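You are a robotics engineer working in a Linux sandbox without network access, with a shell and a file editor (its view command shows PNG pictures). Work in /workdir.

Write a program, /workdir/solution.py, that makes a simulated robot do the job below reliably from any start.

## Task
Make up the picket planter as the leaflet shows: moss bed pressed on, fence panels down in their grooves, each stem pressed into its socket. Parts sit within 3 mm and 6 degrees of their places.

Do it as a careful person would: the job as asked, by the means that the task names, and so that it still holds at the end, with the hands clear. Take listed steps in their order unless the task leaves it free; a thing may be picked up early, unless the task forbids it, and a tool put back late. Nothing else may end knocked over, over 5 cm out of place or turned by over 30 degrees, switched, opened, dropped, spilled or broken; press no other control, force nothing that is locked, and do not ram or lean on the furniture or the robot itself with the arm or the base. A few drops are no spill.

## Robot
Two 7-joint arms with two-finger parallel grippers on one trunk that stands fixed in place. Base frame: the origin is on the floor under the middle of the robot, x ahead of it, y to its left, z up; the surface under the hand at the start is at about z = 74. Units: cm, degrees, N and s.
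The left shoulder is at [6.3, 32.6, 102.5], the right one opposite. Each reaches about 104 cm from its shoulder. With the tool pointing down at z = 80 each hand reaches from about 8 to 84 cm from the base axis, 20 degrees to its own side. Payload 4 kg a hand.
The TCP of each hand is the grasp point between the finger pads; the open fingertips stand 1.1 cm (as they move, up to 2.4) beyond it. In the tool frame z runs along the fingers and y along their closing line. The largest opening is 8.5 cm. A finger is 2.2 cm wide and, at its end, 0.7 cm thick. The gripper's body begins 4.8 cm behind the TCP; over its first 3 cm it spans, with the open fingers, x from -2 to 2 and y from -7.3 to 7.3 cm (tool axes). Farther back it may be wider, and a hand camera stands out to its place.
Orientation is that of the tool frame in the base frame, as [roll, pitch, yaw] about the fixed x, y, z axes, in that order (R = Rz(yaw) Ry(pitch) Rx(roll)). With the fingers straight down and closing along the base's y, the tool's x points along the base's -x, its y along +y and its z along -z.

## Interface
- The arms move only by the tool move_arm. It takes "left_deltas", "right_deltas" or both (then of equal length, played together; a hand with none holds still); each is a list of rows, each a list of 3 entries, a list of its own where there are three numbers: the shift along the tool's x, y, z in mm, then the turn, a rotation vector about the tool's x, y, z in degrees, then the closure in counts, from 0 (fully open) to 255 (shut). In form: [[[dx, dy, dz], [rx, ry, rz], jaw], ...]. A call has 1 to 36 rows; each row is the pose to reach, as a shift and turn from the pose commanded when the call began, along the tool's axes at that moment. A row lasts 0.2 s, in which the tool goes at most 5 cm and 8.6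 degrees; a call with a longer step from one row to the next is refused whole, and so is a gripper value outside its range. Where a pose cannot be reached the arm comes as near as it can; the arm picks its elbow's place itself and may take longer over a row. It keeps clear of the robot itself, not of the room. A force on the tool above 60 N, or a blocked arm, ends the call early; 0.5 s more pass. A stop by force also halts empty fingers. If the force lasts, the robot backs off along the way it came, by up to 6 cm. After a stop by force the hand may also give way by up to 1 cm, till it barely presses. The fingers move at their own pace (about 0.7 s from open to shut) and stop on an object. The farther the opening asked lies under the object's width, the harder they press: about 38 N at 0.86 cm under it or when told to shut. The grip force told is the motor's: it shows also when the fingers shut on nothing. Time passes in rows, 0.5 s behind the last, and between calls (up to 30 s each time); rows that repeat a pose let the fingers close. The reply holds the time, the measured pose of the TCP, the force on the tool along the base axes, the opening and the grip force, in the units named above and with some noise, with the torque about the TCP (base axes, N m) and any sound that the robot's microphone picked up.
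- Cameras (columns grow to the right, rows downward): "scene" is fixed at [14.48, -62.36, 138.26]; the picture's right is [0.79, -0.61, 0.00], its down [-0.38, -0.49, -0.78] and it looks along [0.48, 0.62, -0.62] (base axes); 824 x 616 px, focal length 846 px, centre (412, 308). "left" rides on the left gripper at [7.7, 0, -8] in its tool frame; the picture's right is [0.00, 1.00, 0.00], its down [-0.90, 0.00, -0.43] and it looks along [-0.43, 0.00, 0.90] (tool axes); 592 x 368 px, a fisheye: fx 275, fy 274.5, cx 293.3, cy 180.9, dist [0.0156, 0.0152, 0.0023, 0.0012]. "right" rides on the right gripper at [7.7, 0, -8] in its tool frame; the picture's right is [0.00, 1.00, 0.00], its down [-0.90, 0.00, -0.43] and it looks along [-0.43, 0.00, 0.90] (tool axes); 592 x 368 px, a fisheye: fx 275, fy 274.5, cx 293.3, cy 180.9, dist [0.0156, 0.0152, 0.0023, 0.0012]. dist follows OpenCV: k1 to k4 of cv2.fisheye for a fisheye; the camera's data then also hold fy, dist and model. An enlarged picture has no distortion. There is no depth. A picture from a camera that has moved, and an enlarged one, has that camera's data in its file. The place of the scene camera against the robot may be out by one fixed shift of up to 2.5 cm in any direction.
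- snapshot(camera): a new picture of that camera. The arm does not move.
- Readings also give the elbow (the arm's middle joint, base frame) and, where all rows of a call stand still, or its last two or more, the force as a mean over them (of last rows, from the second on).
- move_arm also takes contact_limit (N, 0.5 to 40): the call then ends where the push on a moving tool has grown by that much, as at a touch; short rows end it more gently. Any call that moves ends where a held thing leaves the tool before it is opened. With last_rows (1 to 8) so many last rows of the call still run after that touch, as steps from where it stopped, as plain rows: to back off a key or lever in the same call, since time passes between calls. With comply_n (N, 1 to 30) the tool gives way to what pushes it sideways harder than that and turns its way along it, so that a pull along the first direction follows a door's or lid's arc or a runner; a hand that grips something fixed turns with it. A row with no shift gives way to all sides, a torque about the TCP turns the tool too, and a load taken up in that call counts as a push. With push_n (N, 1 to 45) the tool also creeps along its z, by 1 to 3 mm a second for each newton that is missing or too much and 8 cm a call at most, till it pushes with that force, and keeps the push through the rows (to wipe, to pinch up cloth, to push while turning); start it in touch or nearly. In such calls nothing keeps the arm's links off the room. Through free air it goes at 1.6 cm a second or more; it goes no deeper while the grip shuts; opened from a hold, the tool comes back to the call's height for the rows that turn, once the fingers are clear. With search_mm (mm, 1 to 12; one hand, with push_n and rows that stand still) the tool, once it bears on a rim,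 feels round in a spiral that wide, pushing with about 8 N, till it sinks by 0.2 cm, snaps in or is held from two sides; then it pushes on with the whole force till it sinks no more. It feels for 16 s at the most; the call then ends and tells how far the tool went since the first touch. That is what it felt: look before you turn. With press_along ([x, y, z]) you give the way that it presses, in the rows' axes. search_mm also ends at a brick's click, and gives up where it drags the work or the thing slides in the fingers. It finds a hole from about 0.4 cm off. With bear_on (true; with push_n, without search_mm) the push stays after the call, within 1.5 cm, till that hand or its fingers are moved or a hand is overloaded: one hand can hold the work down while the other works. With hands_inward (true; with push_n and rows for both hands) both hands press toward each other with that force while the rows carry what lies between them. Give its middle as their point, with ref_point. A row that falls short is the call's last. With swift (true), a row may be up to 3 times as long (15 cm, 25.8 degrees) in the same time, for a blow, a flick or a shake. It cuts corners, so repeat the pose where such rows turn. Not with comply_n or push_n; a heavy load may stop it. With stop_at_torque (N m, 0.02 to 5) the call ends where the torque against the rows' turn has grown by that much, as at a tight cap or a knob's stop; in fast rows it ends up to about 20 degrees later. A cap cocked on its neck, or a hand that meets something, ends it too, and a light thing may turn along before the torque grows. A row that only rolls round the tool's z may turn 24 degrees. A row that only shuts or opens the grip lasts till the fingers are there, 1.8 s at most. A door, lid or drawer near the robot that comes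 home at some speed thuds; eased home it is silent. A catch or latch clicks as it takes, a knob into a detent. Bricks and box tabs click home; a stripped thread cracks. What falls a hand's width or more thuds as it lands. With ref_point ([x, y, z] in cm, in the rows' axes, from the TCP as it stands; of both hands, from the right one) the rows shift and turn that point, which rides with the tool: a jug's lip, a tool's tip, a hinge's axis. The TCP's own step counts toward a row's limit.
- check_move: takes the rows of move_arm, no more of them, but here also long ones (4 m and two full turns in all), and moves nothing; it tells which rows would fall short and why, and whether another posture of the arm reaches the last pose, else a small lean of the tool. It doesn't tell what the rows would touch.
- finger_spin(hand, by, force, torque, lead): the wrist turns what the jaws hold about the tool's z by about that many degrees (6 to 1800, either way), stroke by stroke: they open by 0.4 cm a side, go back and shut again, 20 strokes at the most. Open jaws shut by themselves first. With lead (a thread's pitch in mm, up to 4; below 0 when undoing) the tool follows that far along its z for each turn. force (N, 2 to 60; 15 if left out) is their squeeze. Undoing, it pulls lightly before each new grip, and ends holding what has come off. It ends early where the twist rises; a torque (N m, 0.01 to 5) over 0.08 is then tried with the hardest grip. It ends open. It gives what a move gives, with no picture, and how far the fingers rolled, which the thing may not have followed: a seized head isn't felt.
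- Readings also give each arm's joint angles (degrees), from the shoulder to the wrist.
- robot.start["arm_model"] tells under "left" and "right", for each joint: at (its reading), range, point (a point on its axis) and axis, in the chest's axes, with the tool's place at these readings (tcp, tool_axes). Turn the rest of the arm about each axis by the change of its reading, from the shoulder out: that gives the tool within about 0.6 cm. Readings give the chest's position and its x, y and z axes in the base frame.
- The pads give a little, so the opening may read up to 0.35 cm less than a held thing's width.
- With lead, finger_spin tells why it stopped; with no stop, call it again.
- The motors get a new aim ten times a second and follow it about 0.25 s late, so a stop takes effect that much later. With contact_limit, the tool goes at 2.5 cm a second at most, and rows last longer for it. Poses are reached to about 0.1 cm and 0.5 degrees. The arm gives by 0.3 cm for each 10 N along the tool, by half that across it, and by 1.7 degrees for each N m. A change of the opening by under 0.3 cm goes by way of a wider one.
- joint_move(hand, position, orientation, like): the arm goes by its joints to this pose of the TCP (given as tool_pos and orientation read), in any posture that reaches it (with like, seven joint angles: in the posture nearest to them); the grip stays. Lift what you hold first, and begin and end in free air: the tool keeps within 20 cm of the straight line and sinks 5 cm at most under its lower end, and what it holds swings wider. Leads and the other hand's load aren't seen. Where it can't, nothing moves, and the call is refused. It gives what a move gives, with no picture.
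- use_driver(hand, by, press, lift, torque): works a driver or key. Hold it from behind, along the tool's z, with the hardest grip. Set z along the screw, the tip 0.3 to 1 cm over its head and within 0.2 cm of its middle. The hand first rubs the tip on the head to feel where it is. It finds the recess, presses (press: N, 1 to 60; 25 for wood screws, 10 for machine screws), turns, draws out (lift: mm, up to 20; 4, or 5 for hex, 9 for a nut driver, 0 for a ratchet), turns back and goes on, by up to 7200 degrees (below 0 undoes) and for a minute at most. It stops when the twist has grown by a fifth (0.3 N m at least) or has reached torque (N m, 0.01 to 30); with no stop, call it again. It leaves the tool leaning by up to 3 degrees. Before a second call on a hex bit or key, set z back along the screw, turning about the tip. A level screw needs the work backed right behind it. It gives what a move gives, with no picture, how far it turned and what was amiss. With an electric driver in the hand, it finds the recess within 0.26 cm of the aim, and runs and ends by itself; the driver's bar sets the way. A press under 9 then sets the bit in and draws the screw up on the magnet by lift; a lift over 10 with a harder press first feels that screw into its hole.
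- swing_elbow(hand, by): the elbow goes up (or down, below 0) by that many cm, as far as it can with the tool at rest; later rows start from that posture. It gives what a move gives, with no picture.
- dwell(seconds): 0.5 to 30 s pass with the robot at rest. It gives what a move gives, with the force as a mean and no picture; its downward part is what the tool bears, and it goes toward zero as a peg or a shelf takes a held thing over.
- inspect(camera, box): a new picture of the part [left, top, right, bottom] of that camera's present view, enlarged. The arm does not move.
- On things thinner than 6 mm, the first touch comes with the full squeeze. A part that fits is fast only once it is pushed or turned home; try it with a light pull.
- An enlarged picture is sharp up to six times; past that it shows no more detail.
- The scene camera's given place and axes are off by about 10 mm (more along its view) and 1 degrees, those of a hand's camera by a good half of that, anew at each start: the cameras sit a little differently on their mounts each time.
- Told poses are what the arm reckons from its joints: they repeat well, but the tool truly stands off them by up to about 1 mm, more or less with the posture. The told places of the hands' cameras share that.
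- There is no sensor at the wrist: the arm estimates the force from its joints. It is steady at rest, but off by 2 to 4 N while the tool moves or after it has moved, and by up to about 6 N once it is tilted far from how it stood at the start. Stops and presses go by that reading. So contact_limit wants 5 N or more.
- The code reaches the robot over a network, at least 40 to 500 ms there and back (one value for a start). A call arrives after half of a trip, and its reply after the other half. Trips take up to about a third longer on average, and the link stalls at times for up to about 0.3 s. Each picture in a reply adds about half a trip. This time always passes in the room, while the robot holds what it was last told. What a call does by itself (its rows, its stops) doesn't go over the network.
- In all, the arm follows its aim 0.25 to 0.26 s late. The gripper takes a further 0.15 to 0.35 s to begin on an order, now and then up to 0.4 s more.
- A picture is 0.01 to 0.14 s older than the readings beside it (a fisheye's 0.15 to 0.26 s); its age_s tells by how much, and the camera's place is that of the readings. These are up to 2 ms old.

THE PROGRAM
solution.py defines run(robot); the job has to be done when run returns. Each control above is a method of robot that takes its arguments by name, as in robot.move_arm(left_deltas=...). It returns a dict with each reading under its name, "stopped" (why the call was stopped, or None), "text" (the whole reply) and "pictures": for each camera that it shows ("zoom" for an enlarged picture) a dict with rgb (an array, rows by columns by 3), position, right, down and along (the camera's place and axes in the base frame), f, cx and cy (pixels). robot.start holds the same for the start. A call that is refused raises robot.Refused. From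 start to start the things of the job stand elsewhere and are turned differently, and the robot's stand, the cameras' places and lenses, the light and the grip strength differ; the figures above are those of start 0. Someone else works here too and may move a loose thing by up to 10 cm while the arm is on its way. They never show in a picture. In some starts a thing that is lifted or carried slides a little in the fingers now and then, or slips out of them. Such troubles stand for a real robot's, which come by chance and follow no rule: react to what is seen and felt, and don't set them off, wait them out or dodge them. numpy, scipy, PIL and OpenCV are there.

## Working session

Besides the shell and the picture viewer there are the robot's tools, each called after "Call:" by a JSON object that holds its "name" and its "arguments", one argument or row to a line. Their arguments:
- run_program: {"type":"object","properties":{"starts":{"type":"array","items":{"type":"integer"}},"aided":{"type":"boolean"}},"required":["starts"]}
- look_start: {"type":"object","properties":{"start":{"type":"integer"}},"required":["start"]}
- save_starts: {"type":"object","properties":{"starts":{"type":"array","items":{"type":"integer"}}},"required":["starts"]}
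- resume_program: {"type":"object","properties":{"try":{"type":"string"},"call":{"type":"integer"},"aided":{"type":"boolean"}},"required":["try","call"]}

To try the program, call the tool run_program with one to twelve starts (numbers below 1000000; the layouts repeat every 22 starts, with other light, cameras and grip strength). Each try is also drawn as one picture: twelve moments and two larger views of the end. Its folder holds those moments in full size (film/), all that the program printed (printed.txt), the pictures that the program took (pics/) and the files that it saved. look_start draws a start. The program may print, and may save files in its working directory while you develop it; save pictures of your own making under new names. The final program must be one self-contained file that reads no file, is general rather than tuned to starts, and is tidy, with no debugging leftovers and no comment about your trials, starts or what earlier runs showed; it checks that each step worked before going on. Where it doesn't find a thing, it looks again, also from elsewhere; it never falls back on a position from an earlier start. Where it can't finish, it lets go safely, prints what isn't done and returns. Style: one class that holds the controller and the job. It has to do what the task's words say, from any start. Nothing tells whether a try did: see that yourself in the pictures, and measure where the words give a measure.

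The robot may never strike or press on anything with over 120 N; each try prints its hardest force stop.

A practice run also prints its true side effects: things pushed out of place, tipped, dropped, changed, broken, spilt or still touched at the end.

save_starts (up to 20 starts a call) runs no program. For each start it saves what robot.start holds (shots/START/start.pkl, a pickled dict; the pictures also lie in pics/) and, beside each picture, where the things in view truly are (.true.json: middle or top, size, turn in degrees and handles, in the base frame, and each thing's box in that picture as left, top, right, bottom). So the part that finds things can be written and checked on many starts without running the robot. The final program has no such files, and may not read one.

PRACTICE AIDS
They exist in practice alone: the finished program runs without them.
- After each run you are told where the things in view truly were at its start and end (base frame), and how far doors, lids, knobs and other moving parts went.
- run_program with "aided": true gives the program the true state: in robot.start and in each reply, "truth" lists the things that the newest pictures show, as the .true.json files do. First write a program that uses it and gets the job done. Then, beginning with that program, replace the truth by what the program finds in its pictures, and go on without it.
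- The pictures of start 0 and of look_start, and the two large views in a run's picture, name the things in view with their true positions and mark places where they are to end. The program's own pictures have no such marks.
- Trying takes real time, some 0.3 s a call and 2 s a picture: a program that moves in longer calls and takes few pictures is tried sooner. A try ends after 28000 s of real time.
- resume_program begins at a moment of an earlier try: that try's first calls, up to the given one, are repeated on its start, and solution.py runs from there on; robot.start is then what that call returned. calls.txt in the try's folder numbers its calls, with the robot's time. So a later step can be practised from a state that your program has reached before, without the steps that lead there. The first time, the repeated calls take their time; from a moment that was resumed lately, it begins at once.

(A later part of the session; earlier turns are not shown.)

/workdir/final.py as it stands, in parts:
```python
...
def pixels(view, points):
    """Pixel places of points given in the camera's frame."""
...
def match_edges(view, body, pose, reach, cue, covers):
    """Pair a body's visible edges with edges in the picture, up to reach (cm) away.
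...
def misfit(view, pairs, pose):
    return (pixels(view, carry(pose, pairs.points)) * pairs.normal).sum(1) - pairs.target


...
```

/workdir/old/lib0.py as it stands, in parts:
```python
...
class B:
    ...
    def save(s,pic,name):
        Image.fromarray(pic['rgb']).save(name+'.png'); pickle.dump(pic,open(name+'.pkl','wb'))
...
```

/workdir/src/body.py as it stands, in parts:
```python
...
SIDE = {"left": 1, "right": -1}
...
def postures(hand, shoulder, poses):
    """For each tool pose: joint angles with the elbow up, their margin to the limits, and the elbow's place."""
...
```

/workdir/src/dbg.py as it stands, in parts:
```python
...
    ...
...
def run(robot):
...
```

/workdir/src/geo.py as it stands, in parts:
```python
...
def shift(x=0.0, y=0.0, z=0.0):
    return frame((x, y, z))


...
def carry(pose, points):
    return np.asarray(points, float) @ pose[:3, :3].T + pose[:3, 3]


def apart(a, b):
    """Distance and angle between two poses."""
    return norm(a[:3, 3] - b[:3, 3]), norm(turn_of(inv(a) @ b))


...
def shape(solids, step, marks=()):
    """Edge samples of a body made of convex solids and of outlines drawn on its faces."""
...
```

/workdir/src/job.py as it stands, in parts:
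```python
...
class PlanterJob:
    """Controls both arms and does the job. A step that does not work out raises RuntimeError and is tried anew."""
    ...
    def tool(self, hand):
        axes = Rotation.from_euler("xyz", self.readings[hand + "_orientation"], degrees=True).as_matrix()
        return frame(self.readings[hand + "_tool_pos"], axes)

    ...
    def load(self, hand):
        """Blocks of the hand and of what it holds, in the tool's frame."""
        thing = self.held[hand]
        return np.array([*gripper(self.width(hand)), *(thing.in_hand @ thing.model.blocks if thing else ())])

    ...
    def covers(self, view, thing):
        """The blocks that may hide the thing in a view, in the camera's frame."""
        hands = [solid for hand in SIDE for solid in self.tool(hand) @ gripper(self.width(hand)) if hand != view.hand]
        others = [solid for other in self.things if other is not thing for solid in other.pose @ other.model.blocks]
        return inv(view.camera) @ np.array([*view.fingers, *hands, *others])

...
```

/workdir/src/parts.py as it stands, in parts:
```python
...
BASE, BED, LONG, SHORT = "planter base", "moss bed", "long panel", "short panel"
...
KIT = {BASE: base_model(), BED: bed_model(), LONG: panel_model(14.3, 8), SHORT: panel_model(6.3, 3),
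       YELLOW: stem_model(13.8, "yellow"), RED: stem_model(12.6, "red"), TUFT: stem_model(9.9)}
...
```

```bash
    # ------------------------------------------------------------ planning

    def rate(self, hand, thing, grip, poses):
        """How well the hand can take or leave the thing in each of the poses with that grip; -inf where it can't."""
        tools, obstacles, blocks = poses @ grip.tool, self.obstacles(but=thing), gripper(grip.opening)
        stations = np.stack([tools @ shift(z=-back) for back in (0, BACK / 2, BACK)] + [shift(z=thing.model.hover) @ tools], 1)
        margin = postures(hand, self.shoulder[hand], stations.reshape(-1, 4, 4))[1].reshape(-1, 4).min(1)
        able, merit = margin > 8, np.full(len(poses), -np.inf)
        able[able] = gaps(tools[able, None] @ np.array([*blocks[:4], *gripper(grip.width)[:2]]), obstacles, 0.1) > 0.03
        if able.any():
            room = self.room_for(hand, stations[able].reshape(-1, 4, 4), blocks[4:], obstacles)[2].reshape(-1, 4).min(1)
            merit[able] = np.where(room > 0.35, np.minimum(margin[able], 25) + 8 * np.minimum(room, 1.5), -np.inf)
        return merit

    def plan(self, thing):
        """How to bring the thing to an open seat, or else to a spot from which that can be done."""
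        model, seats = thing.model, self.open_seats(thing.kind)
        if thing.kind == LONG:
            seats = [seat for seat in seats if seat[0, 3] == seats[0][0, 3]]
        takes, seats = thing.pose @ model.turns, np.concatenate([seat @ model.turns for seat in seats])
        leaves = self.base.pose @ seats
        turning = norm(turn_of((inv(takes)[:, None] @ leaves).reshape(-1, 4, 4)), axis=1).reshape(len(takes), -1)
        direct, takers, setters = [], [], []
        for hand, grip in product(SIDE, model.grips):
            take = self.rate(hand, thing, grip, takes) - grip.cost
            leave = self.rate(hand, thing, grip, leaves) - (0 if grip.firm else np.inf)
            merit = take[:, None] + leave - turning / (2 if thing.kind in (RED, YELLOW) else 30)
            i, k = np.unravel_index(merit.argmax(), merit.shape)
            direct.append(SimpleNamespace(merit=merit[i, k], hand=hand, grip=grip, take=takes[i], seat=seats[k]))
            takers.append(SimpleNamespace(merit=take.max(), hand=hand, grip=grip, take=takes[take.argmax()], seat=None))
            setters.append(SimpleNamespace(merit=leave.max() - grip.cost, hand=hand, grip=grip))
        if best_of(direct):
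            return best_of(direct)[0]
        spots, takers, setters = self.free_spots(thing), best_of(takers, 4), best_of(setters, 4)
        if takers and setters and len(spots):
            onward = np.max([self.rate(way.hand, thing, way.grip, spots @ half) + way.merit
                             for way in setters for half in HALF_TURNS], 0)
            for way, half in product(takers, HALF_TURNS):
                merit = way.merit + self.rate(way.hand, thing, way.grip, spots @ half) + onward
                direct.append(SimpleNamespace(**{**vars(way), "merit": merit.max()}, spot=spots[merit.argmax()] @ half))
        if not best_of(direct):
            raise RuntimeError(f"no grip brings the {thing.kind} to its seat")
        return best_of(direct)[0]

    def free_spots(self, thing):
        """Poses in which the thing would lie on the board, clear of everything."""
        spots = np.array([self.board @ shift(x, y) @ turn(z=yaw) @ thing.model.rests[-1]
                          for x in range(-12, 13, 4) for y in range(-36, 37, 8) for yaw in range(0, 360, 30)])
        blocks = spots[:, None] @ thing.model.blocks
        inside = abs(corners(inv(self.board @ BOARD_TOP) @ blocks)[:, :2]).reshape(len(spots), -1).max(1) < 0.97
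        return spots[inside][gaps(blocks[inside], np.array([*self.fixtures, *self.standing(thing)])) > 2]

    # ------------------------------------------------------------ handling

    def pick(self, thing, hand, grip, pose):
        thing.pose = pose
        self.park(OTHER[hand])
        self.set_fingers(hand, min(self.width(hand), grip.opening))
        self.opening[hand] = grip.opening
        self.route(hand, *(pose @ grip.tool @ shift(z=-back) for back in (BACK, 0.7 * BACK)))
        view = self.look(hand, corners(grown(pose @ thing.model.blocks, 1)))
        pose, shares = self.fit_thing(thing, [view], [pose], [0.3, 0.3, 0.001, 0.01, 0.01, 0.3])
        if shares[0] < 0.25 or apart(pose, thing.pose)[0] > 0.7:
            raise RuntimeError(f"the {thing.kind} has moved")
        thing.pose, tool = pose, pose @ grip.tool
        if self.move(hand, tool @ shift(z=-4.5), tool @ shift(z=-1), contact_limit=10):
            self.move(hand, tool, step=0.2, contact_limit=8)
        if apart(self.tool(hand), tool)[0] > 0.5:
            self.withdraw(hand)
            raise RuntimeError(f"the fingers met something beside the {thing.kind}")
        self.set_fingers(hand, SHUT)
        if not 0.6 < self.width(hand) / grip.width < 1.4:
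            self.set_fingers(hand, grip.opening)
            self.withdraw(hand)
            raise RuntimeError(f"the fingers did not get the {thing.kind}")
        self.held[hand], thing.grip, thing.in_hand = thing, grip, inv(self.tool(hand)) @ pose
        thing.in_hand = shift(y=-inv(grip.tool)[1, 3] - (inv(self.tool(hand)) @ tool)[1, 3]) @ thing.in_hand
        if not self.move(hand, shift(z=3.5) @ self.tool(hand), step=0.8):
            raise RuntimeError(f"the {thing.kind} did not come up")

    def bring(self, hand, pose, rise=0.0):
        """The tool pose that has the held thing in the given pose, or above it."""
        return shift(z=rise) @ pose @ inv(self.held[hand].in_hand)

    def withdraw(self, hand):
        self.move(hand, self.tool(hand) @ shift(z=-BACK), step=1.5, contact_limit=20)

    def release(self, hand):
        thing, self.held[hand] = self.held[hand], None
        thing.in_hand = None
        self.set_fingers(hand, thing.grip.opening)
        self.withdraw(hand)

    def lay_down(self, hand, spot):
        self.route(hand, self.bring(hand, spot, 4))
        if self.move(hand, self.bring(hand, spot, 1), contact_limit=8):
            self.move(hand, self.bring(hand, spot, 0.05), step=0.2, contact_limit=6)
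        self.release(hand)

    def measure(self, hand, seat, leeway):
        """Look at the held thing and the planter with both cameras.

        Renews how the thing sits in the hand and gives the seat's pose as this arm reckons it.
        """
        thing, tool, goal = self.held[hand], self.tool(hand), self.base.pose @ seat
        anchors = [self.base, *self.placed(BED)]
        points = np.vstack([corners(thing.pose @ thing.model.blocks), corners(grown(goal @ thing.model.blocks[:1], 4))])
        views = [self.look(hand, points), self.look(OTHER[hand], points)]

        def sight(view, body):
            def place(p):
                camera = view.camera if view.hand == hand else nudge_about(goal[:3, 3], p[12:]) @ view.camera
                pose = tool @ nudge(p[:6]) @ thing.in_hand if body is thing else nudge_about(goal[:3, 3], p[6:12]) @ body.pose
                return inv(camera) @ pose
            return view, body.model.body, place, None, self.covers(view, body)

        part, planter = [sight(view, thing) for view in views], [sight(view, body) for view in views for body in anchors]
        loose, arms = np.array([0.5, 0.1, 0.5, 2, 6, 2]), np.tile([0.1, 0.1, 0.1, 0.3, 0.3, 0.3], 2)
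        found, _ = fit(planter, np.zeros(18), [*loose, *arms], (0.4, 0.25, 0.12))
        starts = product((0, -1.2, 1.2), (0, -0.7, 0.7), (0, -10, 10)) if leeway else [(0, 0, 0)]
        fits = [fit(part, [x, 0, z, 0, tilt, 0, *found[6:]], [*loose, *arms / 100], (0.6, 0.35, 0.2, 0.1)) for x, z, tilt in starts]
        found = max(fits, key=lambda result: np.nansum(result[1]))[0]
        found, shares = fit(part + planter, found, [*loose, *arms / 4], (0.15, 0.08, 0.06))
        if not (np.nanmin(shares[:2], initial=1) > 0.3 and shares[1] > 0.3 and np.nanmean(shares[2:]) > 0.3):
            raise RuntimeError(f"the {thing.kind} could not be made out in the hand")
        thing.in_hand = nudge(found[:6]) @ thing.in_hand
        thing.pose = tool @ thing.in_hand
        return nudge_about(goal[:3, 3], found[6:12]) @ goal

    def seat(self, hand, seat):
        """Line the held thing up over its seat, press it home and let go once it is seen to sit."""
        thing, goal = self.held[hand], self.base.pose @ seat
        model = thing.model
        self.route(hand, self.bring(hand, goal, model.hover))
        tool = self.bring(hand, goal)
        sides = [cos(35) * side * tool[:3, 1] + sin(35) * Z for side in (-1, 1)]
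        keep_out = grown(np.concatenate([tool @ shift(z=-back) @ gripper(thing.grip.opening) for back in (0, BACK)]), 1.5)
        self.aim_camera(OTHER[hand], corners(shift(z=model.entry) @ goal @ model.blocks[:1]), sides, keep_out=keep_out[6:])
        for attempt in range(4):
            goal = self.measure(hand, seat, attempt == 0)
            miss = misplacement(thing.pose, shift(z=thing.pose[2, 3] - goal[2, 3]) @ goal, model)
            if miss < 0.08:
                break
            self.move(hand, self.bring(hand, goal, model.hover))
        for _ in range(2):
            self.move(hand, self.bring(hand, goal, model.entry), step=0.5, contact_limit=8)
        self.heard = ""
        self.press(hand, goal, 13 if model.snaps else 6)
        goal = self.measure(hand, seat, False)
        if misplacement(thing.pose, goal, model) > 0.28 or (model.snaps and "snap" not in self.heard):
            self.move(hand, self.bring(hand, goal, model.hover), step=0.5)
            raise RuntimeError(f"the {thing.kind} did not go home")
        thing.seat = seat
        self.release(hand)
        thing.pose = self.base.pose @ seat

    def press(self, hand, goal, force):
        """Push the held thing down to its seat, till it resists by that force, and ease off."""
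        model, idle = self.held[hand].model, self.readings[hand + "_contact_force"][2]
        if self.move(hand, self.bring(hand, goal, 0.6), step=0.25, contact_limit=force):
            self.move(hand, self.bring(hand, goal, -0.6 if model.snaps else -0.1), step=0.07, contact_limit=force)
        surplus = self.readings[hand + "_contact_force"][2] - idle - 3
        if surplus > 0:
            self.move(hand, shift(z=0.03 * surplus) @ self.tool(hand))

    # ------------------------------------------------------------ the steps

    def prepare(self):
        for hand in SIDE:
            self.swing(hand, self.parking(hand))
        self.find_base()
        for hand in SIDE:
            self.park(hand)
            if not self.calibrate(hand):
                raise RuntimeError(f"the {hand} camera could not be calibrated")
        views = self.survey()
        self.find_room(views)
        self.find_parts(views)
        self.find_holders(views)
        self.locate(self.base)

    def add(self, kind):
        """Bring one more part of a kind to its seat, or nearer to it."""
        hand = next((hand for hand in SIDE if self.held[hand]), None)
        if not hand:
            loose = [thing for thing in self.things if thing.kind == kind and thing.seat is None]
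            if not loose:
                raise RuntimeError(f"no {kind} is to be seen")
            self.locate(loose[0])
            self.way = self.plan(loose[0])
            self.pick(loose[0], self.way.hand, self.way.grip, self.way.take)
        if self.way.seat is None:
            self.lay_down(self.way.hand, self.way.spot)
        else:
            self.seat(self.way.hand, self.way.seat)
            self.park(OTHER[self.way.hand])

    def recover(self, attempt):
        if not any(self.held.values()):
            self.find_parts(self.survey((3 * cos(130 * attempt), 5 * sin(130 * attempt))))

    def run(self):
        self.prepare()
        for kind in SEATS:
            setbacks = 0
            while self.open_seats(kind):
                try:
                    self.add(kind)
                except RuntimeError as trouble:
                    print(f"Trying again: {trouble}.")
                    setbacks += 1
                    if setbacks > 2:
                        return
                    self.recover(setbacks)
        for hand in SIDE:
            self.park(hand)


def run(robot):
    PlanterJob(robot).run()
E
cat >> src/parts.py <<'E'

def new_thing(kind, pose):
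    """A thing on the table. seat is set once it sits in the planter, in_hand and grip while it is held."""
    return SimpleNamespace(kind=kind, model=KIT[kind], pose=pose, seat=None, in_hand=None, grip=None)


def middle_of(thing):
    points = corners(thing.model.blocks)
    return carry(thing.pose, (points.min(0) + points.max(0)) / 2)


def misplacement(pose, goal, model):
    """How far the foot of a part is from where it belongs."""
    foot = corners(model.blocks[0])[::2] * (1, 1, 0) * (model.turns is not ANY_TURN)
    return norm(carry(pose, foot) - carry(goal, foot), axis=1).max()


def best_of(ways, count=1):
    return sorted((way for way in ways if way.merit > -np.inf), key=lambda way: -way.merit)[:count]

E
cat > src/dbg.py <<'E'


import pickle,time,traceback,os
np.set_printoptions(precision=2,suppress=True,linewidth=200)
LOG=open('log.txt','w')
def log(*a): print(*a,file=LOG); LOG.flush()
_fit=fit
LAST={}
def fit(sights,start,spread,reaches):
    r=_fit(sights,start,spread,reaches); LAST['r']=r; return r
_scan=scan
def scan(plans,paint,poses):
    r=_scan(plans,paint,poses); log('   scan',list(paint),round(float(r[0]),2),None if r[1] is None else r[1][:3,3]); return r
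class Spy:
    def __init__(s,r): s.r=r; s.start=r.start; s.Refused=r.Refused; s.truth={}; s.n=0; s.take(r.start)
    def take(s,rep):
        t=rep.get('truth')
        if t: s.new=(t['things'] if isinstance(t,dict) else t)
    def __getattr__(s,name):
        def call(**k):
            rep=getattr(s.r,name)(**k); s.n+=1; s.take(rep)
            ex=[l for l in rep['text'].split('\n') if not l.startswith(('left_','right_','chest','time_s','truth'))]
            if name in('move_arm','joint_move') and (rep['stopped'] or ex): log(f'   #{s.n}',name,rep['stopped'],[e[:200] for e in ex])
            return rep
        return call
def strip(t): return None if t is None else {k:v for k,v in vars(t).items() if k!='model'}
class Dbg(PlanterJob):
    def __init__(s,robot):
        super().__init__(robot); s.nv=0; os.makedirs('views',exist_ok=True)
    def true(s,thing):
        T=[t for t in getattr(s.robot,'new',[]) if thing.kind.split()[0] in t['name'] and thing.kind.split()[1] in t['name']]
        if not T: return ''
        c=middle_of(thing); t=min(T,key=lambda t:norm(t['centre']-c))
        return f"true d={np.array(t['centre'])-c} yaw {t['yaw']} tilt {t['tilt']}"
    def say(s,thing):
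        p=thing.pose; ax=p[:3,2] if p[2,2]<.7 else p[:3,0]
        return f"{thing.kind} {middle_of(thing)} yaw {np.degrees(np.arctan2(ax[1],ax[0])):.1f} tilt {np.degrees(np.arccos(min(1,p[2,2]))):.1f} {s.true(thing)}"
    def look(s,hand,points=None):
        v=super().look(hand,points); s.nv+=1; v.n=s.nv
        d=dict(vars(v)); d['rgb']=cv2.imencode('.jpg',v.rgb.astype(np.uint8),[1,97,cv2.IMWRITE_JPEG_SAMPLING_FACTOR,cv2.IMWRITE_JPEG_SAMPLING_FACTOR_444])[1]
        d['state']=dict(things=[strip(t) for t in s.things],readings={k:x for k,x in s.readings.items() if k not in('pictures','truth','arm_model')},base=strip(s.base),board=s.board,ground=s.ground,fixtures=s.fixtures,mount=s.mount,shoulder=s.shoulder,truth=getattr(s.robot,'new',None),call=s.robot.n)
        pickle.dump(d,open(f'views/{s.nv:03d}.pkl','wb')); return v
    def calibrate(s,hand):
        r=super().calibrate(hand); log('calibrate',hand,r,*LAST['r'],'v',s.nv); return r
    def fit_thing(s,thing,views,guesses,spread):
        t=time.process_time(); r=super().fit_thing(thing,views,guesses,spread); old=thing.pose; thing.pose=r[0]
        log('  fit',[v.n for v in views],views[0].hand[0],r[1],'moved',np.round(apart(old,r[0]),2),s.say(thing),f'{time.process_time()-t:.1f}s'); thing.pose=old; return r
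    def find_parts(s,views):
        t=time.process_time(); super().find_parts(views); log('parts',[v.n for v in views],f'{time.process_time()-t:.1f}s')
        for t in s.things: log('    ',s.say(t))
    def plan(s,thing):
        t=time.process_time(); w=super().plan(thing); g=w.take@w.grip.tool
        log('  plan',w.hand,'merit',round(w.merit,1),'cost',round(w.grip.cost,1),'z',g[:3,2],'x',g[:3,0],'seat',None if w.seat is None else (w.seat[:3,3],(w.seat@w.grip.tool)[:3,2]),getattr(w,'spot',np.eye(4))[:3,3],f'{time.process_time()-t:.1f}s'); return w
    def move(s,hand,*stops,**k):
        r=super().move(hand,*stops,**k); e=apart(stops[-1],s.tool(hand))
        if not r or k.get('step',1)<.3: log(f'   #{s.robot.n} move',hand[0],r,k,'left',(stops[-1]-s.tool(hand))[:3,3],round(e[1],1),'F',s.readings[hand+'_contact_force'],'w',s.width(hand),'' if r or 'contact_limit' in k else (s.readings[hand+'_joint angles'],postures(hand,s.shoulder[hand],stops[-1][None])[:2]))
        return r
    def measure(s,hand,seat,leeway):
        th=s.held[hand]; t=time.process_time()
        try: g=super().measure(hand,seat,leeway)
        finally: p,sh=LAST['r']; log('  meas',[s.nv-1,s.nv],sh,'grip',p[:6],'base',p[6:9],'w',p[12:15],f'{time.process_time()-t:.1f}s')
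        log('       off',(th.pose-g)[:3,3],turn_of(th.pose@inv(g)),s.true(th)); return g
    def add(s,kind):
        log(f'== {kind} call {s.robot.n} t={s.readings["time_s"]} cpu {time.process_time():.0f}')
        try: super().add(kind)
        except Exception as e: log('!! ',repr(e),'call',s.robot.n,'view',s.nv); raise
def run(robot):
    j=Dbg(Spy(robot))
    try: j.run()
    finally: log('end calls',j.robot.n,'views',j.nv,'t',j.readings['time_s'],'cpu',time.process_time())
E
cat > build.sh <<'E'
#!/bin/bash
cd /workdir
python - "$1" <<'P'
import sys
s="\n\n\n".join(open(f'src/{f}.py').read().strip() for f in 'head geo body pic parts find job'.split())+"\n"
open('final.py','w').write(s)
open('solution.py','w').write(s+(open('src/dbg.py').read() if sys.argv[1]!='final' else ''))
P
E
chmod +x build.sh && ./build.sh && python -c "
import time;t=time.time();import final;print(time.time()-t)" && python -m pyflakes final.py 2>&1 | head
```

```text
0.641901969909668
python3.13: No module named pyflakes
```

```bash
cd /workdir && python - <<'E'
s=open('src/job.py').read()
a="        thing.in_hand = shift(y=-inv(grip.tool)[1, 3] - (inv(self.tool(hand)) @ tool)[1, 3]) @ thing.in_hand\n"
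assert a in s
open('src/job.py','w').write(s.replace(a,"        thing.in_hand[1, 3] = 0\n"))
E
./build.sh
```

```text
(no output)
```

Call:
{"name": "run_program", "arguments": {
  "starts": [0],
  "aided": true
}}

```text
start 0: the program ran to its end; ended at 199 s after 113 calls; force stops 0; side effects: fence is still touched; picture: runs/012_start0/film.png
truly, at the start (base frame, cm): long fence panel middle [53.0, 40.5, 78.1], turned 0.0 degrees; long fence panel middle [53.0, 36.3, 78.1], turned 0.0 degrees; long fence panel middle [53.0, 32.1, 78.1], turned 0.0 degrees; long fence panel middle [53.0, 27.9, 78.1], turned 0.0 degrees; short fence panel middle [53.0, 23.7, 78.1], turned 0.0 degrees; short fence panel middle [53.0, 19.5, 78.1], turned 0.0 degrees; moss bed middle [62.6, -5.8, 76.9], turned -89.0 degrees; red tulip middle [58.0, -24.5, 81.7], turned -90.0 degrees; grass tuft middle [73.2, -20.3, 75.7], turned 143.0 degrees; yellow tulip middle [58.0, -31.0, 82.3], turned -90.0 degrees; yellow tulip middle [47.5, -37.5, 82.3], turned -90.0 degrees; grass tuft middle [41.3, -15.5, 76.0], turned 121.0 degrees; red tulip middle [47.5, -31.0, 81.7], turned -90.0 degrees; planter base middle [52.0, 0.0, 79.0], turned -90.0 degrees; planter kit board middle [56.0, 0.0, 75.4], turned -90.0 degrees
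truly, at the end (base frame, cm): long fence panel middle [53.0, 40.5, 78.1], turned 0.0 degrees; long fence panel middle [53.0, 36.3, 78.1], turned 0.0 degrees; long fence panel middle [54.9, 6.2, 89.9], turned 60.0 degrees; long fence panel middle [53.0, 27.9, 78.1], turned 0.0 degrees; short fence panel middle [53.0, 23.7, 78.1], turned 0.0 degrees; short fence panel middle [53.0, 19.5, 78.1], turned 0.0 degrees; moss bed middle [51.8, 0.0, 78.5], turned -90.0 degrees; red tulip middle [58.0, -24.5, 81.7], turned -90.0 degrees; grass tuft middle [73.2, -20.3, 75.7], turned 143.0 degrees; yellow tulip middle [58.0, -31.0, 82.3], turned -90.0 degrees; yellow tulip middle [47.5, -37.5, 82.3], turned -90.0 degrees; grass tuft middle [41.3, -15.5, 76.0], turned 121.0 degrees; red tulip middle [47.5, -31.0, 81.7], turned -90.0 degrees; planter base middle [51.8, 0.0, 79.0], turned -90.0 degrees; planter kit board middle [56.0, 0.0, 75.4], turned -90.0 degrees; planter leaflet middle [90.8, 1.0, 87.3], turned -84.0 degrees
Trying again: the moss bed did not go home.
Trying again: the left hand did not get through.
Trying again: the left hand did not get through.
Trying again: the left hand did not get through.
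```

```bash
cd /workdir && cut -c1-330 runs/012_start0/log.txt
```

```text
   #3 move_arm None ["left joints allow a turn about the tool's z of: [270.0, -140.0]"]
   #5 move_arm None ["right joints allow a turn about the tool's z of: [140.0, -270.0]"]
   scan ['pale'] 0.69 [52.   0.  75.2]
   #7 move_arm None ["left joints allow a turn about the tool's z of: [230.0, -190.0]"]
   #8 move_arm None ["left joints allow a turn about the tool's z of: [230.0, -190.0]"]
   #9 move_arm None ["left joints allow a turn about the tool's z of: [230.0, -190.0]"]
   #11 move_arm None ["left joints allow a turn about the tool's z of: [230.0, -190.0]"]
   #12 move_arm None ["left joints allow a turn about the tool's z of: [230.0, -190.0]"]
calibrate left True [ 0.27 -0.63 -0.07 -0.36 -0.14 -0.38] [1.   0.99] v 4
   #14 move_arm None ["right joints allow a turn about the tool's z of: [190.0, -230.0]"]
   #15 move_arm None ["right joints allow a turn about the tool's z of: [190.0, -230.0]"]
   #16 move_arm None ["right joints allow a turn about the tool's z of: [190.0, -230.0]"]
   #18 move_arm None ["right joints allow a turn about the tool's z of: [190.0, -230.0]"]
   #19 move_arm None ["right joints allow a turn about the tool's z of: [190.0, -230.0]"]
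calibrate right True [-0.36 -0.38  0.5  -0.93 -0.52  0.04] [1. 1.] v 6
   #21 move_arm None ["left joints allow a turn about the tool's z of: [250.0, -140.0]"]
   #23 move_arm None ["left joints allow a turn about the tool's z of: [270.0, -100.0]"]
   #25 move_arm None ["left joints allow a turn about the tool's z of: [240.0, -250.0]"]
   #27 move_arm None ["left joints allow a turn about the tool's z of: [170.0, -180.0]"]
   #29 move_arm None ["left joints allow a turn about the tool's z of: [190.0, -150.0]"]
   #31 move_arm None ["left joints allow a turn about the tool's z of: [150.0, -190.0]"]
   #32 move_arm None ["right joints allow a turn about the tool's z of: [130.0, -250.0]"]
   #34 move_arm None ["right joints allow a turn about the tool's z of: [100.0, -270.0]"]
   #36 move_arm None ["right joints allow a turn about the tool's z of: [250.0, -240.0]"]
   #38 move_arm None ["right joints allow a turn about the tool's z of: [180.0, -170.0]"]
   #40 move_arm None ["right joints allow a turn about the tool's z of: [150.0, -200.0]"]
   scan ['pale'] 0.8 [52.   0.  75.2]
   scan ['wood'] 0.67 [56.   0.  75.2]
   scan ['green'] 0.84 [62.6 -5.6 75.2]
   scan ['green', 'red'] 0.59 [ 47.4 -31.2  75.4]
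   scan ['green', 'red'] 0.56 [ 57.8 -24.4  75.4]
   scan ['green', 'yellow'] 0.5 [ 47.8 -37.6  75.4]
   scan ['green', 'yellow'] 0.48 [ 58.2 -30.8  75.4]
   scan ['green'] 0.76 [ 71.69 -24.7   74.48]
   scan ['green'] 0.67 [ 37.07 -17.7   75.68]
   scan ['pale'] 0.26 [52.6 32.4 75.2]
   scan ['pale'] 0.36 [52.6 28.  75.2]
   scan ['pale'] 0.28 [52.6 36.4 75.2]
   scan ['pale'] 0.27 [52.6 40.8 75.2]
   scan ['pale'] 0.38 [53.  24.  75.2]
   scan ['pale'] 0.36 [53.  19.6 75.2]
parts [7, 8, 9, 10, 11, 12, 13, 14, 15, 16] 12.1s
     planter base [52.    0.   78.98] yaw 0.0 tilt 0.0 true d=[0.   0.   0.02] yaw -90.0 tilt 0
     moss bed [62.6 -5.6 76.9] yaw 0.0 tilt 0.0 true d=[ 0.  -0.2  0. ] yaw -89.0 tilt 0
     red tulip [ 47.4 -31.2  81.7] yaw 0.0 tilt 0.0 true d=[0.1 0.2 0. ] yaw -90.0 tilt 0
     red tulip [ 57.8 -24.4  81.7] yaw 0.0 tilt 0.0 true d=[ 0.2 -0.1  0. ] yaw -90.0 tilt 0
     yellow tulip [ 47.8 -37.6  82.3] yaw 0.0 tilt 0.0 true d=[-0.3  0.1 -0. ] yaw -90.0 tilt 0
     yellow tulip [ 58.2 -30.8  82.3] yaw 0.0 tilt 0.0 true d=[-0.2 -0.2 -0. ] yaw -90.0 tilt 0
     grass tuft [ 73.37 -20.09  75.17] yaw 70.0 tilt 82.0 true d=[-0.17 -0.21  0.53] yaw 143.0 tilt 94
     grass tuft [ 41.31 -15.25  76.37] yaw 30.0 tilt 82.0 true d=[-0.01 -0.25 -0.37] yaw 121.0 tilt 79
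     long panel [52.6 32.4 78.1] yaw 0.0 tilt 0.0 true d=[ 0.4 -0.3 -0. ] yaw 0.0 tilt 0
     long panel [52.6 28.  78.1] yaw 0.0 tilt 0.0 true d=[ 0.4 -0.1 -0. ] yaw 0.0 tilt 0
     long panel [52.6 36.4 78.1] yaw 0.0 tilt 0.0 true d=[ 0.4 -0.1 -0. ] yaw 0.0 tilt 0
     long panel [52.6 40.8 78.1] yaw 0.0 tilt 0.0 true d=[ 0.4 -0.3 -0. ] yaw 0.0 tilt 0
     short panel [53.  24.  78.1] yaw 0.0 tilt 0.0 true d=[ 0.  -0.3 -0. ] yaw 0.0 tilt 0
     short panel [53.  19.6 78.1] yaw 0.0 tilt 0.0 true d=[ 0.  -0.1 -0. ] yaw 0.0 tilt 0
   #42 move_arm None ["right joints allow a turn about the tool's z of: [50.0, -310.0]"]
   #44 move_arm None ["right joints allow a turn about the tool's z of: [150.0, -240.0]"]
  fit [17, 18] r [0.64 0.62] moved [0.35 2.27] planter base [51.89  0.08 79.19] yaw 0.2 tilt 2.3 true d=[ 0.11 -0.08 -0.19] yaw -90.0 tilt 0 0.2s
== moss bed call 45 t=88.7 cpu 16
   #46 move_arm None ["right joints allow a turn about the tool's z of: [20.0, -340.0]"]
   #48 move_arm None ["right joints allow a turn about the tool's z of: [150.0, -220.0]"]
  fit [19, 20] r [0.97 0.95] moved [0.13 1.14] moss bed [62.58 -5.68 77.  ] yaw 1.1 tilt 0.2 true d=[ 0.02 -0.12 -0.1 ] yaw -89.0 tilt 0 0.1s
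  plan right merit 73.1 cost 0.8 z [-0.  0. -1.] x [-0.02  1.    0.  ] seat (array([0. , 0. , 1.6]), array([ 0., -0., -1.])) [0. 0. 0.] 0.1s
   #50 move_arm None ["right joints allow a turn about the tool's z of: [150.0, -220.0]"]
   #51 move_arm None ["right joints allow a turn about the tool's z of: [270.0, -140.0]"]
  fit [21] r [1.] moved [0.05 0.29] moss bed [62.53 -5.7  77.  ] yaw 0.8 tilt 0.2 true d=[ 0.07 -0.1  -0.1 ] yaw -89.0 tilt 0 0.0s
   #53 move_arm None ["right joints allow a turn about the tool's z of: [270.0, -140.0]"]
   #54 move_arm None ["right joints allow a turn about the tool's z of: [270.0, -140.0]"]
   #54 move r True {'step': 0.2, 'contact_limit': 8} left [-0.02 -0.01  0.01] 0.2 F [0.0, -0.1, 1.4] w 6.37 
   #55 move_arm None ["right joints allow a turn about the tool's z of: [270.0, -140.0]"]
   #56 move_arm None ["right joints allow a turn about the tool's z of: [270.0, -140.0]"]
   #57 move_arm None ["right joints allow a turn about the tool's z of: [270.0, -160.0]"]
   #58 move_arm None ["left joints allow a turn about the tool's z of: [330.0, 0.0]"]
  meas [22, 23] [0.56 0.96  nan 0.74] grip [-0.12 -0.07  0.2   0.17  0.01  0.19] base [-0.1  -0.14 -0.13] w [0.11 0.14 0.13] 0.9s
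       off [-0.1  -0.04  6.77] [0.1  0.32 0.1 ] true d=[0.13 0.11 0.05] yaw -90.0 tilt 2
   #61 move_arm None ["right joints allow a turn about the tool's z of: [270.0, -160.0]"]
  meas [24, 25] [0.91 0.96  nan 0.58] grip [ 0.12 -0.03 -0.19  0.07 -0.15 -0.04] base [-0.02 -0.   -0.04] w [0.03 0.02 0.06] 0.1s
       off [-0.08  0.03  6.83] [-0.41 -0.08  0.03] true d=[ 0.13 -0.11 -0.1 ] yaw -90.0 tilt 2
   #64 move_arm None ["right joints allow a turn about the tool's z of: [270.0, -160.0]"]
  meas [26, 27] [0.94 0.97  nan 0.57] grip [-0.01 -0.01  0.02 -0.03  0.02 -0.  ] base [-0.02 -0.01 -0.06] w [0.03 0.02 0.07] 0.1s
       off [-0.   -0.02  6.85] [ 0.34  0.01 -0.04] true d=[ 0.05 -0.04 -0.01] yaw -90.0 tilt 2
   #67 move_arm None ["right joints allow a turn about the tool's z of: [270.0, -160.0]"]
  meas [28, 29] [0.83 0.97  nan 0.55] grip [-0.02  0.01  0.02  0.29 -0.19 -0.01] base [-0.01  0.    0.01] w [0.02 0.01 0.  ] 0.1s
       off [ 0.04 -0.02  6.61] [-0.38  0.64  0.09] true d=[ 0.09 -0.07 -0.03] yaw -90.0 tilt 2
   #70 move_arm None ["right joints allow a turn about the tool's z of: [270.0, -160.0]"]
   #71 move_arm None ["right joints allow a turn about the tool's z of: [270.0, -160.0]"]
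   #72 move_arm None ["right joints allow a turn about the tool's z of: [270.0, -160.0]"]
   #73 move_arm None ["right joints allow a turn about the tool's z of: [270.0, -160.0]"]
   #73 move r True {'step': 0.25, 'contact_limit': 13} left [-0.03 -0.    0.02] 0.5 F [2.5, 0.3, 1.4] w 5.0 
   #74 move_arm None ["right joints allow a turn about the tool's z of: [270.0, -160.0]", 'heard: snap']
   #74 move r True {'step': 0.07, 'contact_limit': 13} left [-0.06  0.01 -0.4 ] 1.0 F [0.1, -1.4, 8.0] w 5.0 
   #75 move_arm None ["right joints allow a turn about the tool's z of: [270.0, -160.0]"]
  meas [30, 31] [0.93 0.92 0.56 0.56] grip [ 0.04 -0.   -0.06 -0.94  0.17  0.05] base [0.07 0.04 0.04] w [0.08 0.03 0.1 ] 0.2s
       off [ 0.08  0.02 -0.16] [ 0.25 -1.7   0.13] true d=[ 0.04 -0.12 -0.1 ] yaw -90.0 tilt 1
   #78 move_arm None ["right joints allow a turn about the tool's z of: [270.0, -160.0]", 'heard: pop']
!!  RuntimeError('the moss bed did not go home') call 78 view 31
== moss bed call 78 t=142.8 cpu 19
   #79 move_arm None ["right joints allow a turn about the tool's z of: [270.0, -160.0]"]
   #80 move_arm None ["left joints allow a turn about the tool's z of: [330.0, 0.0]"]
  meas [32, 33] [0.57 0.96  nan 0.48] grip [-0.09 -0.03  0.12  0.56 -0.1  -0.02] base [-0.02  0.04  0.07] w [ 0.03 -0.04 -0.07] 0.9s
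       off [-0.08 -0.11  6.59] [-0.12  0.88 -0.14] true d=[ 0.11 -0.01  0.02] yaw -90.0 tilt 3
   #83 move_arm None ["right joints allow a turn about the tool's z of: [270.0, -160.0]"]
  meas [34, 35] [0.96 0.94  nan 0.66] grip [ 0.1   0.02 -0.14 -0.38  0.01 -0.03] base [-0.11 -0.01 -0.07] w [0.09 0.02 0.05] 0.2s
       off [0.14 0.13 7.06] [ 0.15 -0.31  0.01] true d=[ 0.12 -0.09 -0.11] yaw -90.0 tilt 2
   #86 move_arm None ["right joints allow a turn about the tool's z of: [270.0, -160.0]"]
  meas [36, 37] [0.77 0.98  nan 0.49] grip [-0.03 -0.01  0.12  0.49 -0.07 -0.02] base [-0.06  0.02  0.07] w [ 0.07 -0.01 -0.06] 0.2s
       off [-0.01 -0.01  6.59] [-0.    0.08  0.01] true d=[ 0.1  -0.08  0.02] yaw -90.0 tilt 2
   #89 move_arm None ["right joints allow a turn about the tool's z of: [270.0, -160.0]"]
   #90 move_arm None ["right joints allow a turn about the tool's z of: [270.0, -160.0]"]
   #91 move_arm None ["right joints allow a turn about the tool's z of: [270.0, -160.0]"]
   #91 move r True {'step': 0.25, 'contact_limit': 13} left [0.   0.01 0.05] 0.3 F [-2.6, 0.9, 1.0] w 5.0 
   #92 move_arm None ["right joints allow a turn about the tool's z of: [270.0, -160.0]", 'heard: snap']
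   #92 move r True {'step': 0.07, 'contact_limit': 13} left [ 0.04  0.   -0.32] 0.9 F [-6.1, -1.9, 4.2] w 5.0 
   #93 move_arm None ["right joints allow a turn about the tool's z of: [270.0, -160.0]"]
  meas [38, 39] [0.83 0.9  0.63 0.56] grip [-0.06 -0.   -0.09 -0.55  0.15  0.02] base [ 0.02 -0.05 -0.17] w [ 0.15 -0.02  0.03] 0.2s
       off [-0.04  0.01  0.05] [ 0.2  -1.38  0.26] true d=[ 0.11 -0.03 -0.1 ] yaw -90.0 tilt 1
   #96 move_arm None ["right joints allow a turn about the tool's z of: [270.0, -160.0]"]
   #97 move_arm None ["right joints allow a turn about the tool's z of: [270.0, -160.0]"]
   #98 move_arm None ["left joints allow a turn about the tool's z of: [230.0, -190.0]"]
== long panel call 98 t=171.2 cpu 21
   #99 move_arm None ["right joints allow a turn about the tool's z of: [190.0, -220.0]"]
   #100 move_arm None ["left joints allow a turn about the tool's z of: [220.0, -230.0]"]
   #102 move_arm None ["left joints allow a turn about the tool's z of: [260.0, -90.0]"]
  fit [40, 41] l [0.51 0.64] moved [0.37 1.07] long panel [52.87 32.14 78.2 ] yaw 1.0 tilt 0.4 true d=[ 0.13 -0.04 -0.1 ] yaw 0.0 tilt 0 0.2s
  plan left merit 71.0 cost 0.0 z [-0.01  0.   -1.  ] x [ 1.    0.02 -0.01] seat (array([ 3.6, -7.6,  1.6]), array([ 0., -0., -1.])) [0. 0. 0.] 0.0s
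   #104 move_arm None ["left joints allow a turn about the tool's z of: [260.0, -90.0]"]
   #105 move_arm None ["left joints allow a turn about the tool's z of: [230.0, -170.0]"]
  fit [42] l [0.87] moved [0.06 0.68] long panel [52.82 32.11 78.2 ] yaw 0.3 tilt 0.4 true d=[ 0.18 -0.01 -0.1 ] yaw 0.0 tilt 0 0.0s
   #107 move_arm None ["left joints allow a turn about the tool's z of: [230.0, -170.0]"]
   #108 move_arm None ["left joints allow a turn about the tool's z of: [230.0, -170.0]"]
   #108 move l True {'step': 0.2, 'contact_limit': 8} left [-0.05 -0.02  0.  ] 0.3 F [1.8, 0.6, 2.6] w 1.85 
   #109 move_arm None ["left joints allow a turn about the tool's z of: [230.0, -170.0]"]
   #110 move_arm None ["left joints allow a turn about the tool's z of: [230.0, -170.0]"]
   #111 move_arm None ['left hand out of reach, approached as far as the arm can: row 10 (row 10: joint 1 at its end (1 is at the shoulder); short by 0.5 cm and 1.0 degrees)', "left joints allow a turn about the tool's z of: [300.0, -50.0]"]
   #111 move l False {} left [  1.03 -13.56  -3.27] 30.9 F [2.9, -0.6, 2.2] w 0.32 ([175.2, -64.4, 94.0, 71.8, 63.1, 95.2, -126.4], (array([[  30.43,   55.71,  -23.47,   46.93,   17.89,   81.84, -137.46]]), array([34.93])))
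!!  RuntimeError('the left hand did not get through') call 111 view 42
== long panel call 111 t=197.0 cpu 22
   #112 move_arm None ['left hand out of reach, approached as far as the arm can: row 1 (row 1: joint 1 at its end (1 is at the shoulder); short by 3.4 cm and 7.0 degrees)', "left joints allow a turn about the tool's z of: [300.0, -50.0]"]
   #112 move l False {} left [  0.89 -13.54  -3.3 ] 30.5 F [2.2, -0.6, 2.6] w 0.32 ([175.4, -64.4, 94.2, 71.3, 63.0, 95.3, -126.5], (array([[  30.43,   55.71,  -23.47,   46.93,   17.89,   81.84, -137.46]]), array([34.93])))
!!  RuntimeError('the left hand did not get through') call 112 view 42
== long panel call 112 t=197.8 cpu 22
   #113 move_arm None ['left hand out of reach, approached as far as the arm can: row 1 (row 1: joint 1 at its end (1 is at the shoulder); short by 3.4 cm and 7.0 degrees)', "left joints allow a turn about the tool's z of: [300.0, -40.0]"]
   #113 move l False {} left [  0.75 -13.56  -3.3 ] 29.7 F [1.8, -0.7, 2.4] w 0.32 ([175.1, -64.3, 94.2, 71.8, 63.1, 94.7, -127.4], (array([[  30.43,   55.71,  -23.47,   46.93,   17.89,   81.84, -137.46]]), array([34.93])))
!!  RuntimeError('the left hand did not get through') call 113 view 42
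end calls 113 views 42 t 198.7 cpu 21.825712857
```

```bash
cd /workdir && sed -i 's/^log.*$/&/; s/if not l.startswith((\x27left_\x27,\x27right_\x27,\x27chest\x27,\x27time_s\x27,\x27truth\x27))\]/if not l.startswith((\x27left_\x27,\x27right_\x27,\x27chest\x27,\x27time_s\x27,\x27truth\x27)) and \x27joints allow\x27 not in l]/' src/dbg.py && cat > dev.py <<'E'
import pickle,time,glob,os,json,sys
for _f in ('head','geo','body','pic','parts','find','job'):
    exec(compile(open(f'/workdir/src/{_f}.py').read(),f'/workdir/src/{_f}.py','exec'))
from PIL import Image
np.set_printoptions(precision=2,suppress=True,linewidth=190)
def view(run,n):
    if not run.startswith('runs'): run=sorted(glob.glob(f'runs/*{run}'))[-1]
    v=SimpleNamespace(**pickle.load(open(f'{run}/views/{n:03d}.pkl','rb'))); v.rgb=cv2.imdecode(v.rgb,1).astype(np.float32); return v
def job_at(v):
    s=v.state; j=PlanterJob.__new__(PlanterJob)
    j.things=[SimpleNamespace(**t,model=KIT[t['kind']]) for t in s['things']]
    j.base=j.things[0] if j.things else SimpleNamespace(**s['base'],model=KIT[BASE]) if s['base'] else None
    j.readings=s['readings']; j.held=dict.fromkeys(SIDE)
    for k in('board','ground','fixtures','mount','shoulder'): setattr(j,k,s[k])
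    for t in j.things:
        if t.in_hand is not None: j.held[min(SIDE,key=lambda h:apart(j.tool(h)@t.in_hand,t.pose)[0])]=t
    return j
def u8(a,s=1):
    a=np.clip(a,0,255).astype(np.uint8)
    if a.ndim==2: a=np.dstack([a]*3)
    return cv2.resize(a,None,fx=s,fy=s,interpolation=cv2.INTER_AREA if s<1 else cv2.INTER_CUBIC) if s!=1 else a.copy()
def out(ims,c=3,n='v/a.png'):
    H=max(i.shape[0] for i in ims);W=max(i.shape[1] for i in ims);o=np.zeros((H*((len(ims)+c-1)//c),W*min(c,len(ims)),3),np.uint8)
    for k,i in enumerate(ims): o[k//c*H:k//c*H+i.shape[0],k%c*W:k%c*W+i.shape[1]]=u8(i)
    Image.fromarray(o).save(n)
def truth(n):
    T={}
    for m in range(n%22,26,22):
      for c in ('scene','left','right'):
        for t in json.load(open(f'shots/{m}/pics/000_{c}.true.json'))['things']: T[(t['name'],tuple(t['centre']))]=t
    return list(T.values())
def draw(view,body,pose,reach=.1,cue=None,covers=np.zeros((0,4,4)),s=1,im=None):
    if im is None: im=u8(view.rgb,s)
    m=match_edges(view,body,pose,reach,cue,covers)
    if m:
        e=misfit(view,m,pose)
        for u,ee,w in zip(pixels(view,carry(pose,m.points)),e,m.weight):
            cv2.circle(im,tuple(int(round(16*((k+.5)*s-.5))) for k in u),14,(0,0,255) if abs(ee)<max(1.2,.05*m.per_cm) and w>.3 else (255,0,0),-1,cv2.LINE_AA,4)
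    return im
def overlay(v,j,things,s=1):
    im=u8(v.rgb,s)
    for t in things: draw(v,t.model.body,inv(v.camera)@t.pose,covers=j.covers(v,t),s=s,im=im)
    return im
E
cat > t.py <<'E'
from dev import *
r='012_start0'
for n in (1,2,3,5,7,8,9,10,11,12,14,16,17,18,22,23,40,41,42):
    v=view(r,n); j=job_at(v); h=v.hand
    print(n,h[0],j.tool(h)[:3,3],np.round(j.readings[h+'_joint angles']),postures(h,j.shoulder[h],j.tool(h)[None])[0][0].round())
j=job_at(view(r,19)); ims=[overlay(view(r,n),j,[j.base]) for n in(17,18)]
j=job_at(view(r,24)); ims+=[overlay(view(r,n),j,[j.base,j.things[1]]) for n in(24,25)]
out(ims,2)
E
python t.py
```

```text
1 l [ 42.08  19.95 112.01] [ -98.   10. -134.  106.   27.   60.  -45.] [ -64.   23. -123.  107.   45.   75.  -67.]
2 r [ 42.12 -20.05 112.03] [-100.   10. -136.  106.   26.   60.  -44.] [ -65.   23. -124.  107.   45.   74.  -67.]
3 l [ 36.02  41.99 109.93] [-89.  20. -96.  95.  20.  87.  -8.] [ -93.   22. -103.   97.   21.   89.  -12.]
5 r [ 36.02 -42.04 110.03] [-90.  20. -96.  95.  20.  87.  -8.] [ -94.   22. -104.   97.   21.   89.  -12.]
7 l [ 50.07  11.97 110.05] [-10.  25. -63.  80.  34.  79. -53.] [ -5.  19. -50.  82.  25.  75. -47.]
8 l [ 48.    12.08 110.04] [-16.   6. -64. 108.  46.  49. -71.] [ -31.   24. -100.  109.   66.   71.  -88.]
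9 l [ 47.94  36.04 109.99] [-10. -10.  -1. 119. -10.  32.  15.] [-108.   25. -127.  119.   45.   43.  -40.]
10 l [ 49.95  35.96 110.03] [-9.  7. -5. 91. -1. 67.  4.] [-65.  23. -87.  91.  29.  74. -24.]
11 l [ 50.06  23.96 110.  ] [  4.   4. -12.  96.   8.  59. -20.] [-51.  23. -94.  97.  40.  71. -48.]
12 r [ 50.05 -11.96 109.93] [-10.  26. -64.  80.  35.  79. -54.] [ -5.  19. -50.  82.  26.  76. -47.]
14 r [ 47.99 -36.02 109.91] [-11. -10.  -2. 120. -12.  31.  16.] [-108.   25. -127.  120.   45.   42.  -40.]
16 r [ 49.98 -23.95 110.04] [  3.   4. -13.  96.   8.  58. -19.] [-52.  23. -95.  97.  39.  70. -48.]
17 r [ 29.14  -0.03 102.53] [  54.   16.  -42.  116.   60.   73. -126.] [  41.   19.  -60.  117.   63.   79. -129.]
18 r [ 54.49  -8.3  110.57] [ -5.  41. -59.  54.  21.  93. -43.] [ -4.  37. -51.  56.  14.  92. -39.]
22 r [51.81 -3.58 86.95] [  3.  60. -67.  76.  53.  79.  22.] [  8.  50. -46.  78.  35.  69.  32.]
23 l [30.4  -5.86 92.95] [  95.   40.    5.  104.   56.   71. -142.] [ 101.   41.   15.  104.   52.   67. -139.]
40 l [46.7  39.52 88.54] [ 99. -69.  92. 111.  43.  56. -20.] [-69.  43. -54. 110.  -3.  44.  22.]
41 l [46.77 25.33 88.64] [175. -47. 120. 109.  68.  87. -82.] [ 12.  36. -34. 108.  55.  72. -73.]
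42 l [52.93 32.13 88.49] [138. -55. 103.  97.  56.  75. -48.] [-32.  42. -54.  96.  37.  63. -35.]
```

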